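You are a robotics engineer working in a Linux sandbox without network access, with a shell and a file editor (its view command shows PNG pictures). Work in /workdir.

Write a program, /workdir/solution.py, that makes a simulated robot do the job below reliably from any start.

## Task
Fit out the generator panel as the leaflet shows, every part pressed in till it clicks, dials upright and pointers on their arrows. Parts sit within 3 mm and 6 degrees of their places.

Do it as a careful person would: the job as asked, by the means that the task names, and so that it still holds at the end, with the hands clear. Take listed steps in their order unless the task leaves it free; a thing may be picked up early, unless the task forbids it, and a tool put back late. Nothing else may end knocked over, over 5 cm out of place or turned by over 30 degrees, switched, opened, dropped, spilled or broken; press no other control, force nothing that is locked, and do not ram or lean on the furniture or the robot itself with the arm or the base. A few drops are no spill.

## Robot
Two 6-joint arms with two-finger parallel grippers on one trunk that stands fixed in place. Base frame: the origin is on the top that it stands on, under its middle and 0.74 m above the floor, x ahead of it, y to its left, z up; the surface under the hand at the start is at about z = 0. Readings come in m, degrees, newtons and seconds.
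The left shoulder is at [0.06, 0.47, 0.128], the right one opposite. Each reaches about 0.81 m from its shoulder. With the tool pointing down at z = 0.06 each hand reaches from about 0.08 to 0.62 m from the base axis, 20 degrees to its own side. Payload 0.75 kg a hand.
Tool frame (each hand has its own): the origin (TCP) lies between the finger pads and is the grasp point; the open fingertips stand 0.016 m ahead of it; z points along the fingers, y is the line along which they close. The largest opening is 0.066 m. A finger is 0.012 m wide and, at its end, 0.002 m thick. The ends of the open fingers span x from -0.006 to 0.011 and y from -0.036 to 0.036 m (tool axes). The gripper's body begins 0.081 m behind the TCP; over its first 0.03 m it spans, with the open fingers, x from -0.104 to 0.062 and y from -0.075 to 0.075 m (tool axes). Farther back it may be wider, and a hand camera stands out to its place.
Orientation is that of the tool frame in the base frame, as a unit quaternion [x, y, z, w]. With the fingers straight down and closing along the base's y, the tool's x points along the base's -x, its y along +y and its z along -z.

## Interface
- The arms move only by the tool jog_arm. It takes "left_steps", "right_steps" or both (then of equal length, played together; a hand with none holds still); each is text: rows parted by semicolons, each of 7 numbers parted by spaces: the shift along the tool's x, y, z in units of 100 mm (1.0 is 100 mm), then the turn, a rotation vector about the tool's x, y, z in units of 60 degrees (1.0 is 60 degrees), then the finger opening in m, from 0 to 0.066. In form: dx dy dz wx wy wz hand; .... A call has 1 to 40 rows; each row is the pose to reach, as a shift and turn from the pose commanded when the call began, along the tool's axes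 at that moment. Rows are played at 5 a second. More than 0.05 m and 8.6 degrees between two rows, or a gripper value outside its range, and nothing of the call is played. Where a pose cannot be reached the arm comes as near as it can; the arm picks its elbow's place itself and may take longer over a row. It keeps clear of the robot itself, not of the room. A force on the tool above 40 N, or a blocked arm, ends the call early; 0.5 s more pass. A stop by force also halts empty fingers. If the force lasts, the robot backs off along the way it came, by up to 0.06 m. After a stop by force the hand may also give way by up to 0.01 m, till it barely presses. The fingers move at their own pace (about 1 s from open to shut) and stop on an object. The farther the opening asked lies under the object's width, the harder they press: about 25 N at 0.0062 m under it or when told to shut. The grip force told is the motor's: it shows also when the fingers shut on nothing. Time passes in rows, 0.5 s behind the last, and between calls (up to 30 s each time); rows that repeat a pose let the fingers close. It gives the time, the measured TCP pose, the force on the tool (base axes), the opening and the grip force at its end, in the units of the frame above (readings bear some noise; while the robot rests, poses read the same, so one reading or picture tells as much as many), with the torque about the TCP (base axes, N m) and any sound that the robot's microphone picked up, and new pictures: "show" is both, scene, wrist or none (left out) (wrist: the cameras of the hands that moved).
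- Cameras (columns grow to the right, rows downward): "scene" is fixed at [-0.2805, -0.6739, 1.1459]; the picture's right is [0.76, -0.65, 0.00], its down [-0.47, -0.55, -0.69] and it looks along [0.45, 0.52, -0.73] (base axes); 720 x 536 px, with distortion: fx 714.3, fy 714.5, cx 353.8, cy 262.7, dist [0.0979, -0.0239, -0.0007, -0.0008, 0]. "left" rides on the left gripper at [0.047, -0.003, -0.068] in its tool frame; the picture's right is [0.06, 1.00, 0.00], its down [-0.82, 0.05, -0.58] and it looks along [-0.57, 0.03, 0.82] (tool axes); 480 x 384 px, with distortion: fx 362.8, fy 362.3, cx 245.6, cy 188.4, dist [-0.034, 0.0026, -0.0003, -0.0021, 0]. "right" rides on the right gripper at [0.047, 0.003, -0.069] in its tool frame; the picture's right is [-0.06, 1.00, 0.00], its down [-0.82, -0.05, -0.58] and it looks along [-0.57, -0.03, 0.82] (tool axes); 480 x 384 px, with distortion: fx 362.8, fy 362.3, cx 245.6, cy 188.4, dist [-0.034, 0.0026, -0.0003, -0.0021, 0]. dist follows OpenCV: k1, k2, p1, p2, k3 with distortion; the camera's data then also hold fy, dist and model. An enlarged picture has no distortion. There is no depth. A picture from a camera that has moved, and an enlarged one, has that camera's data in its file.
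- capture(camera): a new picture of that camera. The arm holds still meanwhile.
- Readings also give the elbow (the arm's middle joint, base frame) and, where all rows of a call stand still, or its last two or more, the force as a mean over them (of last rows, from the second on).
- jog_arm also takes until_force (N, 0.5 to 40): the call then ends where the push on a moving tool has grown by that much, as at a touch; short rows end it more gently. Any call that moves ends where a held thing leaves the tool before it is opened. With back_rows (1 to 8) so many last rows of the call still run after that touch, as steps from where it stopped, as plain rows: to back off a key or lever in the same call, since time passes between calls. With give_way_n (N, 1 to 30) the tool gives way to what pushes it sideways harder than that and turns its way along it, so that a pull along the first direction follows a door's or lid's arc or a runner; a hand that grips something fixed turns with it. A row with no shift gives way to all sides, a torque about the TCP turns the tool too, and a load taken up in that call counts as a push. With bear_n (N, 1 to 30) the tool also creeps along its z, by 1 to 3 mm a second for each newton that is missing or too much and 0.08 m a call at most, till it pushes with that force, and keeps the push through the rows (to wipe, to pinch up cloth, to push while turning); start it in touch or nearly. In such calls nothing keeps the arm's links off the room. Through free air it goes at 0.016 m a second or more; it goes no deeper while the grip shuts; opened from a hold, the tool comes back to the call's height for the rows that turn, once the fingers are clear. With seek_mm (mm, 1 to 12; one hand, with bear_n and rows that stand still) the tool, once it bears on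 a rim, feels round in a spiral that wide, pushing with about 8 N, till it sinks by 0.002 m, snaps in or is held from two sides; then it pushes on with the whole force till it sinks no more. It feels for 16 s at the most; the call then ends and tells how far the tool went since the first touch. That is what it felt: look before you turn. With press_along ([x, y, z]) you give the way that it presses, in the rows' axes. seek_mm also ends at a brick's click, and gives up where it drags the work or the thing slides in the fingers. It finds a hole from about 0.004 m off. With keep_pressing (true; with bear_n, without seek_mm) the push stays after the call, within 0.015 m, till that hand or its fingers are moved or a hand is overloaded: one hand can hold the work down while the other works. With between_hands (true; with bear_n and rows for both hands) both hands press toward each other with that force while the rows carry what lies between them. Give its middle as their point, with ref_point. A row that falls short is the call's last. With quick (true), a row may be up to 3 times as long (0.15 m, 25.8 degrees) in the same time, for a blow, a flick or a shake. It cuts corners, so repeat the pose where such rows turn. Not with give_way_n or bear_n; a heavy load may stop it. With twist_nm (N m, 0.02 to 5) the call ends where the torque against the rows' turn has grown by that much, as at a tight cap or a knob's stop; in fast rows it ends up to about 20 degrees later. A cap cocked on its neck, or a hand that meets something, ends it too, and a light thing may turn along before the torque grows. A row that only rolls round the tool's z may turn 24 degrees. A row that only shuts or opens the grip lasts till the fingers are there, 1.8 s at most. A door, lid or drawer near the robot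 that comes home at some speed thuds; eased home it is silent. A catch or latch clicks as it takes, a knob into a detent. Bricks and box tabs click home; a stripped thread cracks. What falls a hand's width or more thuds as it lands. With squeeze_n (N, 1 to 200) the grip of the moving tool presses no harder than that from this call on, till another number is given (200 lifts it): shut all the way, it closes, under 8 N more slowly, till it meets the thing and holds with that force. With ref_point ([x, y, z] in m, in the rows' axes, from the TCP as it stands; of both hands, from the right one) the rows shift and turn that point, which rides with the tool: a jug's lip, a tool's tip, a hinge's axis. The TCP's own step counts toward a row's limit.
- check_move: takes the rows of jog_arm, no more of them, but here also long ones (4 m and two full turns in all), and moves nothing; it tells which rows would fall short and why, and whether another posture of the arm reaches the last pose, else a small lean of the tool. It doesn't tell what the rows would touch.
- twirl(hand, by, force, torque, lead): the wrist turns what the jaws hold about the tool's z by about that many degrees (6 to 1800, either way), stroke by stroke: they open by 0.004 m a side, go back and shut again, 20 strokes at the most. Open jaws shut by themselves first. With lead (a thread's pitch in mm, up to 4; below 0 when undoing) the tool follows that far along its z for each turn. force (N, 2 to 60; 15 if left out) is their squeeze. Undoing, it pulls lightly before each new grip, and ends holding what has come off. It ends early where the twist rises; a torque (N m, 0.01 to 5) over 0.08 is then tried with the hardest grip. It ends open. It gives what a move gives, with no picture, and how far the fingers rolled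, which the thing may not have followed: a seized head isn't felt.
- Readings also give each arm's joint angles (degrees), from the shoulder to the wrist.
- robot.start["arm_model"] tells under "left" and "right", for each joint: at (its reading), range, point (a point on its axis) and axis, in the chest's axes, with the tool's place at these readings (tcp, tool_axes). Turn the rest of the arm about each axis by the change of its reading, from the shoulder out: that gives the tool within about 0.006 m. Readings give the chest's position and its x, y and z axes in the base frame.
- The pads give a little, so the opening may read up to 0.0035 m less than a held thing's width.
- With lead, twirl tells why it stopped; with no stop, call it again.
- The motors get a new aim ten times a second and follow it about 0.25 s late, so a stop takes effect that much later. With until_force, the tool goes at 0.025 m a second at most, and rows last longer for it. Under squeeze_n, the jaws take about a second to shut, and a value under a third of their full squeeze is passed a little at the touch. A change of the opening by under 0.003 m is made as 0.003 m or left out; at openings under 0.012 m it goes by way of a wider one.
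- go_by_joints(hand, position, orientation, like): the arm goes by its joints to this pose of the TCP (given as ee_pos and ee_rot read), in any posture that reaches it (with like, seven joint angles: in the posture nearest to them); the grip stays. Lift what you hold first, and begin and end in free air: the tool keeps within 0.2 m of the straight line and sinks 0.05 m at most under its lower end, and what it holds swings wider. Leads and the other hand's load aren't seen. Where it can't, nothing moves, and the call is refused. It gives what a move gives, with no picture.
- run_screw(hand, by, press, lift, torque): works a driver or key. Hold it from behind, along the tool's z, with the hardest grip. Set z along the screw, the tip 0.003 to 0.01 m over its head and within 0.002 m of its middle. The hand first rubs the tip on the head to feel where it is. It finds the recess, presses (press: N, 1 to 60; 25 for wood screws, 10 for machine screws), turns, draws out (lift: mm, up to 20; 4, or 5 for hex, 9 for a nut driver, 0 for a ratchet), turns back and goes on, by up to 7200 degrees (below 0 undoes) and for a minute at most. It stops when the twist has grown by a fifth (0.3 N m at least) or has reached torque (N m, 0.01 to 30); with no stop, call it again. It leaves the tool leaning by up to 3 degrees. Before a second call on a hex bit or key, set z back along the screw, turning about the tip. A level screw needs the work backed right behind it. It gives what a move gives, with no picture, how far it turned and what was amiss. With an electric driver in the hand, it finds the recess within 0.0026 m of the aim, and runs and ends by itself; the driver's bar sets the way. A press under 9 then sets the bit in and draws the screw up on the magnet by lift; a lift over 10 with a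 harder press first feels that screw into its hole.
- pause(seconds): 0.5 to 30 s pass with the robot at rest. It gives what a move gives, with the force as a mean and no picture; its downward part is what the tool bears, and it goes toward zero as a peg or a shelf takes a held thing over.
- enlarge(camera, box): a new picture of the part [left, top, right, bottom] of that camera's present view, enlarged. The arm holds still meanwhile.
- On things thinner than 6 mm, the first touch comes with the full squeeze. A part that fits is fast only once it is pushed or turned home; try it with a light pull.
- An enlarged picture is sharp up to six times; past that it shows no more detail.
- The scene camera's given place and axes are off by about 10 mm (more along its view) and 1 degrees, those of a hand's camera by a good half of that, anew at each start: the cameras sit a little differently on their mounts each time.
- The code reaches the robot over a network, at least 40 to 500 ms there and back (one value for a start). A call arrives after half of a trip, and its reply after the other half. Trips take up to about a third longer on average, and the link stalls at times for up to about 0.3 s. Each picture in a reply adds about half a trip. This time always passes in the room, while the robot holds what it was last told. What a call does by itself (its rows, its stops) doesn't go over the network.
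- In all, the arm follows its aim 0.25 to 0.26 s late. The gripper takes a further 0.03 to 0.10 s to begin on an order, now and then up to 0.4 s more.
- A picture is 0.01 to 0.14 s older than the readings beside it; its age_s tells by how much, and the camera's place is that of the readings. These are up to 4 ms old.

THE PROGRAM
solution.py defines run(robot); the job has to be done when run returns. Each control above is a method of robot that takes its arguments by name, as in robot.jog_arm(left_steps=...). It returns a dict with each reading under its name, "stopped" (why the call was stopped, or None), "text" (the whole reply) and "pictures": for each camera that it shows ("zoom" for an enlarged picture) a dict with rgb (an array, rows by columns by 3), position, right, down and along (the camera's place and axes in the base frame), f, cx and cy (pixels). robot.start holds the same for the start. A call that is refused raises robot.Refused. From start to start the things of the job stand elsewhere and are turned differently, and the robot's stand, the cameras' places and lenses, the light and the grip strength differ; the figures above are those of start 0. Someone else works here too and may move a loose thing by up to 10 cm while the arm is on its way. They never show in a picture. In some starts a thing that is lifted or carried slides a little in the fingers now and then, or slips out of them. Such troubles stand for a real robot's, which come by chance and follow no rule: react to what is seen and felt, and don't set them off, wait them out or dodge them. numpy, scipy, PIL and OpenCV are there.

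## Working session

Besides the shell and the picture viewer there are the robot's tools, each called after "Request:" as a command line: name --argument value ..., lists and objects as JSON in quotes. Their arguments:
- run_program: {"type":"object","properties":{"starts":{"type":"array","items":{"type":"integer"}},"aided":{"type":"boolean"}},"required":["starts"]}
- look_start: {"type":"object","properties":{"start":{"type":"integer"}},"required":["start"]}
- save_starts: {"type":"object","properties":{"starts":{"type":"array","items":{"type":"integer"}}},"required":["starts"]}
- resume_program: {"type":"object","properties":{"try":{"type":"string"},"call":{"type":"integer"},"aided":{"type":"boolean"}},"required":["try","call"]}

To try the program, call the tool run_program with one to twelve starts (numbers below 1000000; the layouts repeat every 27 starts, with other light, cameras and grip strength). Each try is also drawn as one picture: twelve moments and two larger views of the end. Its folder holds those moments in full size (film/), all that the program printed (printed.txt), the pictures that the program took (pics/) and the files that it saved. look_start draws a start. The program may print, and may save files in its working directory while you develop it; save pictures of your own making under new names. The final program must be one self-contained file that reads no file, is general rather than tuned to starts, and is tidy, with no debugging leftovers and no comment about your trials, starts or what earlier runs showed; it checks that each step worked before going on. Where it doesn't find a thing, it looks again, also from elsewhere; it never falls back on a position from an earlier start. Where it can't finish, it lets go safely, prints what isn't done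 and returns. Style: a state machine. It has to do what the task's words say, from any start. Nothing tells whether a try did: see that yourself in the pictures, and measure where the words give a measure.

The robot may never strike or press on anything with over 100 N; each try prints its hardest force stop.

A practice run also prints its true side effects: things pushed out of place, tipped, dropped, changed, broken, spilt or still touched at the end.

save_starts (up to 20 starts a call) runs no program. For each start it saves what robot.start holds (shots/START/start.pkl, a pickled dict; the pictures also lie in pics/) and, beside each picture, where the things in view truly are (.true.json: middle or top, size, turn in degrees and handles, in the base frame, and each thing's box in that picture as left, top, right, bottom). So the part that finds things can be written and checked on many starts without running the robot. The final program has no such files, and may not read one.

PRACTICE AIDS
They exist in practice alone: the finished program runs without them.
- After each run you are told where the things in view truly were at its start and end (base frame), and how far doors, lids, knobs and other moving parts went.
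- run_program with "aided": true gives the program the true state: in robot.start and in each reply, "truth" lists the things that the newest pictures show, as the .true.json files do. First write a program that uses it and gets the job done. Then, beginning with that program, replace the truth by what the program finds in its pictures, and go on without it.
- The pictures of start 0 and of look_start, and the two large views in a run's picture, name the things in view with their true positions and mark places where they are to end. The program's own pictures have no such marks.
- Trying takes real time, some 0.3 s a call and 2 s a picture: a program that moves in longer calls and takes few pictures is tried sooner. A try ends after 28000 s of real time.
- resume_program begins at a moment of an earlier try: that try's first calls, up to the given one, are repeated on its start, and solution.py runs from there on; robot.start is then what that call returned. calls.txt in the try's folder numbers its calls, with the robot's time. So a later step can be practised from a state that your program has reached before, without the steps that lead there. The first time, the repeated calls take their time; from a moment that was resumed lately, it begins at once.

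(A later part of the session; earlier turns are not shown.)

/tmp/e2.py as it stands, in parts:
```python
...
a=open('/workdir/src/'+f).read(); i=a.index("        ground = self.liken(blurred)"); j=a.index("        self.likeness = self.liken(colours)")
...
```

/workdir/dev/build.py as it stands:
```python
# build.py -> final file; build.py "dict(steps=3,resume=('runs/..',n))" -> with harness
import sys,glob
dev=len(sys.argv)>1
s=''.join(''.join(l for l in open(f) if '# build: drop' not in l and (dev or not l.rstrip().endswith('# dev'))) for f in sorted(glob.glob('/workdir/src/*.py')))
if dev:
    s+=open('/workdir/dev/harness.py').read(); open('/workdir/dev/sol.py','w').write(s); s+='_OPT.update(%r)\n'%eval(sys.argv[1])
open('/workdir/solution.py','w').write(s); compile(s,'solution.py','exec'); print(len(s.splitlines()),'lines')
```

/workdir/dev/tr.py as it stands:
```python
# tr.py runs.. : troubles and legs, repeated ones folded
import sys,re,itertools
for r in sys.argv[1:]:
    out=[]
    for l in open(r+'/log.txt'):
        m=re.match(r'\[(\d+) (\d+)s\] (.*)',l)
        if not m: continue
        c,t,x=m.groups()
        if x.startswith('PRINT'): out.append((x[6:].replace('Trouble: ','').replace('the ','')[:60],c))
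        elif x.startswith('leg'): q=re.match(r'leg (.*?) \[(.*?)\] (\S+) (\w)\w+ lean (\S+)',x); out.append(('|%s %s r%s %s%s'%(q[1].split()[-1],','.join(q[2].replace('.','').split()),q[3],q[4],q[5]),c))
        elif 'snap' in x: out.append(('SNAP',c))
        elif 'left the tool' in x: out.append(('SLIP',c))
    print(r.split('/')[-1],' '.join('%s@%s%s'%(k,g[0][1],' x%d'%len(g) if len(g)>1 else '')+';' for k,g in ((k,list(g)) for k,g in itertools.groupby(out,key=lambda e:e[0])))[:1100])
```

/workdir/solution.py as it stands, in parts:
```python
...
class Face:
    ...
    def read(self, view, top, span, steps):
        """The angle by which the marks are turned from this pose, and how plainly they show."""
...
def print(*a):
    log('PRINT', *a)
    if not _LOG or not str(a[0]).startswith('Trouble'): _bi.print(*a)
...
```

```bash
cd /workdir && python3 dev/tr.py runs/037_start* | sed -E 's/ r1.0 / /g; s/TESTDROP \[[^]]*\]/DROP/g' | cut -c1-560; grep -h "heard" runs/037_start23/log.txt | cut -c1-140
```

```text
037_start1 |meter 334,476,19 l-0@110; DROP@126; |meter 180,168,58 r0.82 l-5@135; SLIP@145 x2; left arm was halted: stopped in row 4 (left hand): held thin@146; |meter 180,168,59 r0.82 l-10@155; SNAP@180; |gauge 333,-135,17 l-25@187; DROP@203; |gauge 261,170,61 r0.81 l-36@212; SLIP@232; left arm was halted: stopped in row 2 (left hand): held thin@233; |gauge 251,167,64 r0.8 l-27@241; SNAP@278; |buzzer 90,331,16 l25@285; DROP@301; |buzzer 220,137,68 r-1.0 l45@312; |buzzer 324,396,14 r0.21 l-38@335; |buzzer 261,420,16 l-0@360; SNAP@385;
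037_start11 |meter 578,431,19 l10@101; DROP@118; |meter 406,7,59 r0.81 l46@125; SNAP@153; |gauge 575,-254,19 r5@170; DROP@188; |gauge 334,12,61 r0.81 r-26@196; oil gauge sticks on its way into socket@221; |gauge 411,-209,18 r-10@235; SNAP@273; |buzzer 401,436,16 l-0@281; DROP@296; |buzzer 346,-80,14 r0.21 r18@340; |buzzer 351,-180,14 r0.21 r33@365; |buzzer 409,-207,17 r-5@389; SNAP@415;
037_start13 |meter 628,584,18 l5@105; DROP@122; |meter 352,91,71 l-5@128; SNAP@153; |gauge 235,-105,16 l15@160; oil gauge does not show where it was@163; |gauge 288,-71,16 l15@170; DROP@187; |gauge 379,189,69 l5@193; SNAP@232; |buzzer 350,444,16 l-0@239; DROP@256; |buzzer 303,127,66 l-0@271; SNAP@297;
037_start14 |meter 437,348,18 l-0@105; DROP@122; |meter 390,94,71 l-5@128; SNAP@153; |gauge 280,-211,17 l-45@161; |gauge 412,421,20 l-0@185; DROP@201; |gauge 344,29,69 l0@207; SNAP@244; |buzzer 294,354,16 l-0@251; DROP@267; |buzzer 363,50,66 r0.21 l33@275; |buzzer 378,415,16 l-0@303; SNAP@331;
037_start18 |meter 428,374,19 l-0@101; DROP@118; |meter 375,242,58 r0.83 l29@127; SNAP@152 x2; |gauge 575,-162,19 r-40@161; |gauge 109,89,20 l15@184; DROP@202; |gauge 381,168,61 r0.78 l41@209; SNAP@250; |buzzer 359,489,15 l-0@257; DROP@273; |buzzer 345,111,64 r0.21 l33@283; |buzzer 289,450,16 l-0@307; SNAP@333;
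037_start22 |meter 452,368,18 l-0@106; DROP@122; |meter 349,264,69 r0.92 l5@129; SNAP@154; |gauge 576,-220,17 r-20@162; |gauge 440,29,20 l5@184; DROP@202; |gauge 347,67,69 l5@208; SNAP@245; |buzzer 276,343,16 l-0@252; buzzer does not show where it was@254; |buzzer 254,389,17 l-0@268; DROP@283; |buzzer 225,58,68 r-1.0 l45@289; |buzzer 491,383,13 r0.21 l-43@315; |buzzer 468,362,15 l-0@342; SNAP@367;
037_start23 |meter 286,463,19 l-0@102; DROP@118; |meter 403,216,71 l-5@127; SNAP@151; |gauge 563,-227,16 r15@160; |gauge 168,89,20 l-5@185; DROP@202; oil gauge was not found@303 x3;
037_start5 |meter 477,498,21 l-0@113; DROP@129; |meter 375,226,68 r0.79 l33@136; SNAP@160; |gauge 431,-207,17 r-15@170; |gauge 201,-120,20 l15@195; DROP@213; |gauge 286,177,76 r0.96 l-11@219; SNAP@281; |buzzer 251,346,16 l-0@288; DROP@305; |buzzer 73,123,14 r0.21 l-37@314; |buzzer 429,381,14 r0.21 l-43@340; |buzzer 351,393,16 l-0@366; SNAP@394;
037_start7 |meter 92,330,20 l25@108; DROP@124; |meter 377,271,58 r0.81 l-31@131; SNAP@158; |gauge 564,-197,16 r10@167; SLIP@185; right arm was halted: stopped in row 1 (right hand): held th@186; |gauge 277,-90,17 l10@193; DROP@210; |gauge 386,196,63 r0.8 l-37@219; SNAP@255; |buzzer 331,382,16 l-0@262; DROP@279; |buzzer 481,119,13 r0.21 l-7@289; |buzzer 410,379,14 r0.21 l-43@316; |buzzer 380,392,16 l-0@341; SNAP@380;
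[151 315s]    < jog_arm heard: snap
[203 400s]    < jog_arm heard: thud
```

```bash
cd /workdir && cp -r src src_037 && cat src/b_shapes.py src/c_view.py
```

```text
from a_geometry import *  # build: drop


# -------------------------------------------------------------------- shapes

# Typical colours on a table that shows as PAINTS['table'].
PAINTS = {'table': (95, 105, 112), 'shade': (47, 51, 54), 'panel': (128, 158, 148),
          'hole': (60, 72, 68), 'black': (45, 47, 50), 'grey': (108, 110, 115),
          'steel': (120, 124, 128), 'white': (186, 186, 181), 'red': (148, 46, 45),
          'orange': (178, 94, 43), 'yellow': (165, 135, 38), 'green': (40, 110, 57),
          'blue': (38, 69, 138)}
PAINT_NUMBER = {paint: number for number, paint in enumerate(PAINTS)}

# Directions spread evenly over all sides.
RISES = np.linspace(-1, 1, 400)
OUTLOOKS = (turn(2, 2.39996 * np.arange(400)) @ turn(1, np.arccos(RISES)))[..., 2]


class Solid:
    """A round or square body, given by rows of (height, half width, paint up to there) in mm."""

    def __init__(self, *profile, square=False):
        self.z = np.array([0] + [row[0] for row in profile]) * MM
        self.r = np.array([0] + [row[1] for row in profile]) * MM
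        self.paints = [row[2] for row in profile]
        self.square, self.height, self.radius = square, self.z.max(), self.r.max()
        rings = [self.ring(z, r) for z, r in zip(self.z, self.r) if r > 0]
        self.rims = tuple(np.vstack(column) for column in zip(*rings))
        self.skin = tuple(np.concatenate(column) for column in zip(*self.patches()))

    def ring(self, z, r, spacing=2.5 * MM):
        """Points round the body at one height, and the way the ring runs at each."""
        out = circle(4 * int(np.clip(1.6 * r / spacing, 3, 14)))
        along = out @ turn(2, -np.pi / 2)
        if self.square:
            out = out / np.abs(out).max(1, keepdims=True)
            along = np.trunc(along / np.abs(along).max(1, keepdims=True))
        return out * r + (0, 0, z), along

    def patches(self):
        """Points on the surface, their normals (as long as their areas) and their paints."""
        for z0, z1, r0, r1, paint in zip(self.z, self.z[1:], self.r, self.r[1:], self.paints):
            slant = np.hypot(z1 - z0, r1 - r0)
            count = 1 + int(slant / (5 * MM))
            for share in (np.arange(count) + .5) / count:
                r = r0 + share * (r1 - r0)
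                points, along = self.ring(z0 + share * (z1 - z0), r, 5 * MM)
                normals = along @ turn(2, np.pi / 2) * (z1 - z0) + (0, 0, r0 - r1)
                girth = r * (8 if self.square else 2 * np.pi)
                yield (points, normals * girth / count / len(points),
                       np.full(len(points), PAINT_NUMBER[paint]))

    def contains(self, points):
        across = np.abs(points[..., :2]).max(-1) if self.square else length(points[..., :2])
        return across < np.interp(points[..., 2], self.z, self.r, left=0, right=0) - .2 * MM

    def hides(self, points, eye):
        steps = np.geomspace(.8 * MM, 90 * MM, 26)[:, None]
        return self.contains(points[:, None] + steps * unit(eye - points)[:, None]).any(1)

    def areas(self):
        """The area that each patch of the skin shows toward each outlook."""
        points, normals, _ = self.skin
        return np.array([np.maximum(normals @ way, 0) * ~self.hides(points, way) for way in OUTLOOKS],
                        np.float32)

    def edges(self, eye):
        """Points and directions of the rims and flanks that show from the eye."""
        points, tangents = [self.rims[0]], [self.rims[1]]
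        for z0, z1, r0, r1 in zip(self.z, self.z[1:], self.r, self.r[1:]):
            count = int((z1 - z0) / (2.5 * MM))
            grazing = (r0 + (r1 - r0) * (eye[2] - z0) / max(z1 - z0, 1e-6)) / length(eye[:2])
            if count == 0 or abs(grazing) >= 1 and not self.square:
                continue
            outs = (circle(4) * np.sqrt(2) if self.square else
                    turn(2, bearing(eye) + np.array([-1, 1]) * np.arccos(grazing))[..., 0])
            for out in outs:
                foot, run = out * r0 + (0, 0, z0), out * (r1 - r0) + (0, 0, z1 - z0)
                points.append(foot + (np.arange(count)[:, None] + .5) / count * run)
                tangents.append(np.tile(unit(run), (count, 1)))
        points, tangents = np.vstack(points), np.vstack(tangents)
        shown = ~self.hides(points, eye)
        return points[shown], tangents[shown]


def strokes(corners, spacing):
    """Points along a line through the corners, and its direction at each."""
    points, tangents = [], []
    for start, end in zip(corners, corners[1:]):
        count = max(2, int(length(end - start) / spacing))
        points.append(start + (np.arange(count)[:, None] + 1) / (count + 1) * (end - start))
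        tangents.append(np.tile(unit(end - start), (count, 1)))
    return np.vstack(points), np.vstack(tangents)


class Fingers:
    """The outline of the two fingers as the hand's own camera sees it, in the tool frame."""

    RIM = np.array([[13.2, 11.34, -6.1], [8.82, 1.42, 15.93], [8.73, 0, 15.93],
                    [-1.22, 0, 16.01], [-17.97, 4.72, -29.86]]) * MM
    ROOT = np.array([[30, 34, -40], [30, 6, -40], [-22, 6, -42], [-22, 34, -42]]) * MM

    def __init__(self, opening):
        def pair(points):
            return [(points + (0, opening / 2, 0)) * (1, side, 1) for side in (-1, 1)]
        self.rims, self.hulls = pair(self.RIM), pair(np.vstack([self.RIM, self.ROOT]))

    def edges(self, _eye):
        return tuple(map(np.vstack, zip(*(strokes(rim, 1.2 * MM) for rim in self.rims))))


# --------------------------------------------------------------------- panel

PANEL_TOP = 52 * MM
PANEL_HALF = np.array([158.8, 103.4]) * MM
COLUMNS, LAMP_ROW = (-128, -73, -18, 37), -6
HOLDER = Solid((0, 10.35, 'black'), (10, 10.35, 'black'), (10, 7.2, 'black'), (10, 0, 'black'))
SHAFT = Solid((0, 3, 'steel'), (14, 3, 'steel'), (14, 0, 'steel'))
# Each hole's x, y and half width in mm, and whether it is square.
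HOLES = ([(-118, 60, 22.75, True), (-42, 60, 23.3, False), (30, 60, 11.75, False),
          (112, 60, 11.75, False)] + [(x, -66, 11.75, False) for x in COLUMNS])
YELLOW_RING = (112, 60, 28.8, False)
SHAFTS = ((112, -8), (112, -68))
# The outlines of the marks round each shaft.
ARROW = np.array([(0, 16.25, 0), (2.9, 22, 0), (-2.9, 22, 0), (0, 16.25, 0)]) * MM
TICK = np.array([(-.5, 16.5, 0), (.5, 16.5, 0), (.5, 20, 0), (-.5, 20, 0), (-.5, 16.5, 0)]) * MM
MARKS = [ARROW] + [TICK @ turn(2, degrees * DEG) for degrees in (-90, -45, 45, 90)]


class Panel:
    """The panel with what stands on it. Its frame lies in the middle of its top face."""

    def __init__(self):
        self.pose, self.fitted = None, []
        self.standing = [(HOLDER, frame((x * MM, LAMP_ROW * MM, 0))) for x in COLUMNS]
        self.standing += [(SHAFT, frame((x * MM, y * MM, 0))) for x, y in SHAFTS]
        corners = np.array([[1, 1], [-1, 1], [-1, -1], [1, -1], [1, 1]]) * PANEL_HALF
        self.corners = np.c_[corners, np.zeros(5)]
        lines = [strokes(self.corners, 16 * MM)]
        lines += [strokes(mark + (x * MM, y * MM, 0), 2 * MM) for x, y in SHAFTS for mark in MARKS]
        self.rims = []
        for x, y, half, square in HOLES + [YELLOW_RING]:
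            points, tangents = Solid((0, half, 'hole'), square=square).rims
            self.rims.append(points + (x * MM, y * MM, 0))
            lines.append((self.rims[-1], tangents))
        self.flat = tuple(map(np.vstack, zip(*lines)))

    def edges(self, eye):
        points, tangents = [self.flat[0]], [self.flat[1]]
        for solid, pose in self.standing:
            own, along = solid.edges(carry(inverse(pose), eye)[0])
            own = carry(pose, own)
            above = (own[:, 2] > MM) | (solid is HOLDER)
            points.append(own[above])
            tangents.append(along[above] @ pose[:3, :3].T)
        points, tangents = np.vstack(points), np.vstack(tangents)
        shown = np.ones(len(points), bool)
        for solid, pose in self.standing:
            near = length(points - pose[:3, 3]) < solid.radius + 60 * MM
            back = inverse(pose)
            shown[near] &= ~solid.hides(carry(back, points[near]), carry(back, eye)[0])
        return points[shown], tangents[shown]

    def fit(self, solid, pose):
        """Add a part, in the place of whatever it covers."""
        self.fitted.append((solid, pose))
        self.standing = [(other, at) for other, at in self.standing if other.radius > solid.radius
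                         or length((at - pose)[:2, 3]) > MM] + [(solid, pose)]

    def box(self):
        """The corners of the panel's top and foot, in the base frame."""
        corners = carry(self.pose, self.corners)
        return np.vstack([corners, corners * (1, 1, 0)])

    def bodies(self):
        """The points round each thing that stands on the panel, in the base frame."""
        return [carry(self.pose @ pose, solid.rims[0][solid.rims[0][:, 2] >= -pose[2, 3] - MM])
                for solid, pose in self.standing]

    def covers(self, points, margin=0.):
        """Whether these points lie over or under the panel."""
        local = (points - self.pose[:3, 3]) @ self.pose[:3, :2]
        return (np.abs(local) < PANEL_HALF + margin).all(-1)

    def sketch(self, places):
        """The colours that the panel and the table round it roughly have at these places."""
        colours = np.full(places.shape, PAINTS['table'], np.float32)
        colours[(np.abs(places[..., :2]) < PANEL_HALF).all(-1)] = PAINTS['panel']
        marks = [(YELLOW_RING, 'yellow')] + [(hole, 'hole') for hole in HOLES]
        for (x, y, half, square), paint in marks:
            away = np.abs(places[..., :2] / MM - (x, y))
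            colours[(away.max(-1) if square else length(away)) < half] = PAINTS[paint]
        for solid, pose in self.standing:
            colours[length(places[..., :2] - pose[:2, 3]) < solid.radius] = PAINTS[solid.paints[-1]]
        return colours
from b_shapes import *  # build: drop


# ------------------------------------------------------------------ pictures

# How many pixels far an edge is looked for, round by round, when a body is fitted to a picture.
WIDE_SEARCH = (14, 10, 7, 5, 4, 3, 2, 2)


def camera_pose(picture):
    axes = np.c_[picture['right'], picture['down'], picture['along']]
    return frame(picture['position'], Rotation.from_matrix(axes).as_matrix())


def sample(image, pixels, border=cv2.BORDER_REPLICATE):
    """The image's values at pixels, an array of any shape with column and row last."""
    flat = np.clip(pixels.reshape(-1, 2), -1e4, 1e4).astype(np.float32)
    padded = np.zeros((len(flat) // 512 + 1, 512, 2), np.float32)
    padded.reshape(-1, 2)[:len(flat)] = flat
    values = cv2.remap(image, padded, None, cv2.INTER_LINEAR, borderMode=border)
    return values.reshape(-1, *image.shape[2:])[:len(flat)].reshape(
        pixels.shape[:-1] + image.shape[2:])


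def disc(size):
    return cv2.getStructuringElement(cv2.MORPH_ELLIPSE, (size, size))


def opened(mask, size):
    """The mask without the bits into which no box of this size fits."""
    return cv2.morphologyEx(np.uint8(mask), cv2.MORPH_OPEN, np.ones(np.broadcast_to(size, 2)))


class View:
    """A picture without distortion, and the pose of the camera that took it."""

    def __init__(self, picture, pose):
        self.pose, self.focal = pose, picture['f']
        self.centre = np.array([picture['cx'], picture['cy']])
        self.rgb = cv2.GaussianBlur(picture['rgb'].astype(np.float32), (0, 0), .7)
        self.clear = np.ones(self.rgb.shape[:2], np.float32)
        across, down = (cv2.Sobel(self.rgb, -1, *order, scale=1 / 8) for order in ((1, 0), (0, 1)))
        xx, yy, xy = (across * across).mean(2), (down * down).mean(2), (across * down).mean(2)
        scale = .7 * (xx + yy + cv2.GaussianBlur(xx + yy, (0, 0), 2.5)) + 5
        self.grain = cv2.GaussianBlur(np.dstack([xx - yy, 2 * xy]) / scale[..., None], (0, 0), .7)

    @property
    def eye(self):
        return self.pose[:3, 3]

    def project(self, points):
        local = (points - self.eye) @ self.pose[:3, :3]
        return local[..., :2] / np.maximum(local[..., 2:], MM) * self.focal + self.centre

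    def rays(self, pixels):
        flat = (pixels - self.centre) / self.focal
        return np.concatenate([flat, np.ones_like(flat[..., :1])], -1) @ self.pose[:3, :3].T

    def meet(self, pixels, height):
        """Where the lines of sight through these pixels come down to the height."""
        rays = self.rays(pixels)
        return self.eye + rays * (height - self.eye[2]) / np.minimum(rays[..., 2:], -1e-3)

    def sees(self, pixels):
        return sample(self.clear, pixels, cv2.BORDER_CONSTANT) > .99

    def hull(self, points):
        """A mask of what the convex body round these points covers."""
        mask = np.zeros(self.clear.shape, np.uint8)
        pixels = np.clip(self.project(points), -3e3, 3e3).round().astype(np.int32)
        return cv2.fillConvexPoly(mask, cv2.convexHull(pixels), 1)

    def cover(self, points, margin=4):
        """Leave out what the convex body round these points hides."""
        self.clear[cv2.dilate(self.hull(points), np.ones((2 * margin + 1,) * 2)) > 0] = 0

    def trace(self, body, pose):
        """The body's visible edges: their points, their pixels and the pixels' normals."""
        points, tangents = body.edges(carry(inverse(pose), self.eye)[0])
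        points = carry(pose, points)
        pixels = self.project(points)
        along = unit(self.project(points + .1 * MM * tangents @ pose[:3, :3].T) - pixels)
        seen = self.sees(pixels)
        return points[seen], pixels[seen], along[seen, ::-1] * (1, -1)

    def agreement(self, pixels, normals):
        """How plainly the picture has an edge with these normals at these pixels (-1 to 1)."""
        wanted = np.stack([normals[..., 0] ** 2 - normals[..., 1] ** 2, 2 * normals.prod(-1)], -1)
        return (sample(self.grain, pixels, cv2.BORDER_CONSTANT) * wanted).sum(-1)

    def best_shift(self, body, poses, reach):
        """Of these like poses and the shifts in pixels, those at which the body's edges fit best.

        Gives how well they fit (0 to 1), the pose and the shift.
        """
        points, tangents = body.edges(carry(inverse(poses[len(poses) // 2]), self.eye)[0])
        pixels = self.project(carry(poses, points))
        along = unit(self.project(carry(poses, points + .1 * MM * tangents)) - pixels)
        seen = self.sees(pixels)
        normals = along[..., ::-1] * (1, -1) * seen[..., None]
        steps = [np.arange(-far, far + 1, 1 + np.min(reach) // 12) for far in np.broadcast_to(reach, 2)]
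        shifts = np.stack(np.meshgrid(*steps), -1).reshape(-1, 2)
        scores = self.agreement(pixels + shifts[:, None, None], normals).sum(2) / (seen.sum(1) + 5)
        shift, pose = np.unravel_index(scores.argmax(), scores.shape)
        return scores.max(), poses[pose], shifts[shift]

    def shifted(self, pose, point, shift):
        """The pose moved across the view so that its point shows so many pixels farther on."""
        return frame(self.pose[:3, :2] @ shift * ((point - self.eye) @ self.pose[:3, 2]) / self.focal) @ pose

    def edge_offsets(self, pixels, normals, reach):
        """How far along its normal the picture's edge lies from each pixel, where there is one."""
        steps = np.arange(-reach - 1, reach + 1.1, .5)
        lines = pixels[:, None] + steps[:, None] * normals[:, None]
        aside = normals[:, None, ::-1] * (1, -1)
        colours = sum(sample(self.rgb, lines + k * aside) for k in (-1.5, 0, 1.5)) / 3
        slope = length(colours[:, 2:] - colours[:, :-2]) / np.sqrt(3)
        left, middle, right = slope[:, :-2], slope[:, 1:-1], slope[:, 2:]
        peaks = (middle >= left) & (middle > right) & (middle > 1.5)
        appeal = peaks * np.sqrt(middle) * np.exp(-(steps[2:-2] / reach) ** 2)
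        best = np.arange(len(pixels)), appeal.argmax(1)
        bend = np.minimum(left[best] - 2 * middle[best] + right[best], -1e-6)
        return steps[2:-2][best[1]] + (left[best] - right[best]) / (4 * bend), peaks[best]

    def fit(self, body, start, doubt, reaches=(4, 3, 2, 2), axes=np.eye(3), prior=None):
        """Move the body so that its edges lie on the picture's.

        `doubt` tells how far the prior pose may be off: three shifts and three turns along
        the axes. Gives the pose, its information matrix and the share of edges found.
        """
        spread = np.kron(np.eye(2), axes) / doubt
        belief, prior, pose = spread @ spread.T, start if prior is None else prior, start
        information, share = belief, 0.
        for reach in reaches:
            points, pixels, normals = self.trace(body, pose)
            if len(points) < 12:
                return pose, belief, 0.
            offsets, found = self.edge_offsets(pixels, normals, reach)
            pull = np.stack([((self.project(points + step) - pixels) * normals).sum(1)
                             for step in np.eye(3) * 1e-5], 1) / 1e-5
            jacobian = np.c_[pull, np.cross(points - pose[:3, 3], pull)]
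            change = np.zeros(6)
            for scale in np.geomspace(reach, reach / 4, 5):
                weights = 2 * found / (1 + ((offsets - jacobian @ change) / scale) ** 2) ** 2
                information = (jacobian.T * weights) @ jacobian + belief
                change = np.linalg.solve(information, jacobian.T @ (weights * offsets)
                                         + belief @ change_to(prior, pose))
            pose = nudged(pose, change)
            share = np.mean(found & (np.abs(offsets - jacobian @ change) < 1))
        return pose, information, share


def doubt(shift_mm, turn_degrees):
    return np.r_[np.broadcast_to(shift_mm, 3) * MM, np.broadcast_to(turn_degrees, 3) * DEG]


class Imprint:
    """The edges that a held part shows just after the grip; they tell if it slides later on."""

    def __init__(self, view, solid, pose):
        points, pixels, normals = view.trace(solid, pose)
        offsets, found = view.edge_offsets(pixels, normals, 2)
        pixels = pixels + offsets[:, None] * normals
        found &= view.agreement(pixels, normals) > .3
        points = view.eye + view.rays(pixels) * ((points - view.eye) @ view.pose[:3, 2:3])
        along = normals[:, ::-1] * (1, -1) @ view.pose[:3, :2].T
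        self.marks = carry(inverse(pose), points[found]), along[found] @ pose[:3, :3]

    def edges(self, _eye):
        return self.marks

    def follow(self, view, tool, hold, pivot):
        """The part's pose in the tool frame now, and how closely its edges bear that out (0 to 1).

        A part may slide up or down between the pads, and tilt about the line between them.
        """
        def fit(start, cost):
            pose = view.fit(self, start, doubt(.5, (.5, 1.5, .5)), (2, 2, 2), tool[:3, :3])[0]
            offsets, found = view.edge_offsets(*view.trace(self, pose)[1:], 2)
            closeness = (found * np.exp(-(2 * offsets) ** 2)).sum() / max(len(found), 12)
            return closeness - cost, inverse(tool) @ pose, closeness

        fits = [fit(tool @ hold, 0)]
        if fits[0][0] < .65:
            slides = frame(np.arange(-12, 12, .5)[:, None] * MM * UP)
            for degrees in range(-28, 29, 4):
                poses = slides @ tool @ frame(pivot, turn(1, degrees * DEG)) @ frame(-pivot) @ hold
                _, pose, shift = view.best_shift(self, poses, (2, 3))
                start = view.shifted(pose, carry(tool, pivot)[0], shift)
                slide = abs(pose[2, 3] - poses[len(poses) // 2, 2, 3]) / MM
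                fits.append(fit(start, .08 + .003 * abs(degrees) + .008 * slide))
        return max(fits, key=lambda entry: entry[0])[1:]


def find_fingers(view, opening):
    """The tool's pose from the outline of its fingers, in a view that stands in the tool frame."""
    fingers, tries = Fingers(opening), []
    for depth in np.arange(-20, 21, 2.5) * MM:
        score, pose, shift = view.best_shift(fingers, frame(depth * view.pose[None, :3, 2]), 46)
        tip = carry(pose, Fingers.RIM[2] * (1, 0, 1))[0]
        tries.append((score, view.shifted(pose, tip, shift)))
    fits = [view.fit(fingers, pose, doubt(15, 1.5), (14, 10, 6, 4, 3, 2, 2))
            for _, pose in sorted(tries, key=lambda entry: -entry[0])[:5]]
    return max(fits, key=lambda fit: fit[2])


def lattice(half, cell):
    """A level grid of places that reaches so far along x and y."""
    x, y = (np.arange(-count, count + 1) * cell for count in np.round(half / cell).astype(int))
    return np.stack(np.broadcast_arrays(x, y[:, None], 0.), -1)


def match(view, sketch, cell, guess, span, turns):
    """The pose near the guess at which the picture looks most like the sketch, and how much."""
    grid = lattice((np.array(sketch.shape[1::-1]) // 2 + np.ceil(span / cell)) * cell, cell)
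    best = 0, guess, 0.
    for angle in turns:
        pose = guess @ frame(axes=turn(2, angle))
        pixels = view.project(grid @ pose[:3, :3].T + pose[:3, 3])
        flat, seen = sample(view.rgb, pixels), view.sees(pixels)
        if not seen.any():
            continue
        flat[~seen] = flat[seen].mean(0)
        likeness = np.maximum(cv2.matchTemplate(flat, sketch, cv2.TM_CCOEFF_NORMED), 0)
        _, score, _, corner = cv2.minMaxLoc(cv2.matchTemplate(flat, sketch, cv2.TM_CCOEFF)
                                            * np.sqrt(likeness))
        if score > best[0]:
            shift = (np.array(corner) - (np.array(likeness.shape[::-1]) - 1) / 2) * cell
            best = score, pose @ frame((*shift, 0)), likeness[corner[::-1]]
    return best[1:]


def match_panel(view, panel, guess, span, turns):
    sketch = cv2.GaussianBlur(panel.sketch(lattice(PANEL_HALF + 15 * MM, 3 * MM)), (0, 0), .8)
    return match(view, sketch, 3 * MM, guess, span, turns)[0]
```

```bash
cd /workdir && grep -nv '# dev$' src/*.py | awk '{l=$0; sub(/^[^:]*:[0-9]*:/,"",l); if (length(l)>100) print}' | cut -c5-60 | wc -l; cat > dev/lint.py <<'EOF'
# crude lint of the final build: long lines, unused globals, attributes, locals and arguments
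import ast,re,collections
s=open('/workdir/solution.py').read(); t=ast.parse(s)
for i,l in enumerate(s.splitlines(),1):
    if len(l)>100 or l!=l.rstrip(): print('long',i,l.strip()[:50])
loads=collections.Counter()
for n in ast.walk(t):
    if isinstance(n,ast.Name) and isinstance(n.ctx,ast.Load): loads[n.id]+=1
    if isinstance(n,ast.Attribute) and isinstance(n.ctx,ast.Load): loads['.'+n.attr]+=1
for n in t.body:
    names=[n.name] if isinstance(n,(ast.FunctionDef,ast.ClassDef)) else [x.id for x in ast.walk(n) if isinstance(x,ast.Name) and isinstance(x.ctx,ast.Store)] if isinstance(n,ast.Assign) else []
    for x in names:
        if not loads[x] and x!='run': print('unused global',x)
    if isinstance(n,ast.ClassDef):
        for m in n.body:
            if isinstance(m,ast.FunctionDef) and not loads['.'+m.name] and m.name[0]!='_': print('unused method',n.name,m.name)
for n in ast.walk(t):
    if isinstance(n,ast.Attribute) and isinstance(n.ctx,ast.Store) and not loads['.'+n.attr]: print('unused attr',n.attr)
    if isinstance(n,ast.FunctionDef):
        st={x.id for x in ast.walk(n) if isinstance(x,ast.Name) and isinstance(x.ctx,ast.Store)}|{a.arg for a in n.args.args}
        ld={x.id for x in ast.walk(n) if isinstance(x,ast.Name) and isinstance(x.ctx,ast.Load)}
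        for x in st-ld:
            if x[0]!='_': print('unused local',n.name,x)
        g={x.name for x in t.body if isinstance(x,ast.FunctionDef)}
        for x in st&g: print('shadows',n.name,x)
        if not ast.get_docstring(n) and n.end_lineno-n.lineno>6 and n.name!='__init__': print('no doc',n.name)
EOF
python3 dev/build.py && python3 dev/lint.py
```

```text
48
2284 lines
long 101 return radius * np.sqrt(4 * shares * (1 - shares))
long 209 return np.array([np.maximum(normals @ way, 0) * ~s
long 440 steps = [np.arange(-far, far + 1, 1 + np.min(reach
long 448 return frame(self.pose[:3, :2] @ shift * ((point -
long 605 lines = (out * np.abs(angle - tick) * DEG < .024) 
long 662 solid = Solid((0, 10.85, paint), (19.7, 10.85, pai
long 675 (39.3, 20.6, 'black'), (39.3, 0, 'white'), square=
long 686 (0, 5.5, 'steel'), (1, 6.3, 'steel'), (11.75, 6.5,
long 715 tints, levels = split(np.moveaxis(np.mgrid[2:256:4
long 734 return length(self.middle - other.middle) < .46 * 
long 738 and self.pose[:3, 2] @ other.pose[:3, 2] > np.cos(
long 775 return carry(poses, kind.solid.skin[0]), kind.soli
long 792 return ((means + .03) ** weights).prod(-1) * np.mi
long 808 hull = cv2.convexHull(self.view.project(carry(pose
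long 846 swung = frame(pivot, turn(2, np.arange(-30, 31, 5)
long 850 pose = self.view.fit(kind.solid, pose, doubt((4, 4
long 881 poses = np.vstack([best, nudged(young, dice.normal
long 911 yield paints, np.array([moments['m10'], moments['m
long 914 """Poses at which the part's patches of these pain
long 915 poses = kind.resting(self.view.meet(pixel, ground 
long 928 scale = length(self.view.meet(pixel, ground + 15 *
long 955 self.hidden(part, better.outline) and not better.o
long 1067 """The map of heights. What is large, at the back 
long 1069 paper = cv2.morphologyEx(taken * (self.paper | ~se
long 1071 behind = np.maximum.accumulate(boards * (PLACES[..
long 1204 hand=self.side, position=pose[:3, 3].tolist(), lik
long 1252 trim = np.zeros(6) if correction is None else np.c
long 1259 effort = np.maximum.reduce([length(steps[:, :3]) *
long 1263 shares = np.r_[.4, .8, np.ones(max(0, int(clock[-1
long 1271 self.follow(joints_for(self.side, nudged(start, np
long 1310 aims, clicks = joints_for(self.side, frame(shifts)
long 1345 seen = [self.blank.sees(self.blank.project(carry(s
long 1395 OFF_SQUARE = np.array([*itertools.product((0, -8, 
long 1414 """All ways to hold the part: by its sides, its ax
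long 1544 spins = turn(2, skews * DEG) @ Rotation.from_rotve
long 1624 strays = [stray for stray in self.sightings if not
long 1676 pose, _, share = view.fit(self.panel, pose, doubt(
long 1694 if length(carry(pose, panel.corners) - carry(panel
long 1710 novelty = np.min([length((joints - other) * (2, 1.
long 1711 used.append(joints[np.argmax(3 * novelty - (3 if u
long 1718 records.append((side, arm.read, inverse(view.pose)
long 1741 again = max((new.score for new in found if new.kin
long 1774 targets = PLACES[70:340:28, 170:540:28].reshape(-1
long 1777 joints, cameras = arm.viewpoints(room, targets, .3
long 1778 options += [(side, *option, arm.would_see(option[1
long 1793 needs[done] = np.maximum(needs[done] - .5, 0) * (s
long 1833 pose = frame(middle + closing * (closing @ (tool[:
long 2218 """The tool's pose that rests the held part on its
shadows edges run
no doc edges
shadows fit doubt
no doc paint
shadows cocked match
no doc carve
no doc misfit
no doc room
no doc run
```

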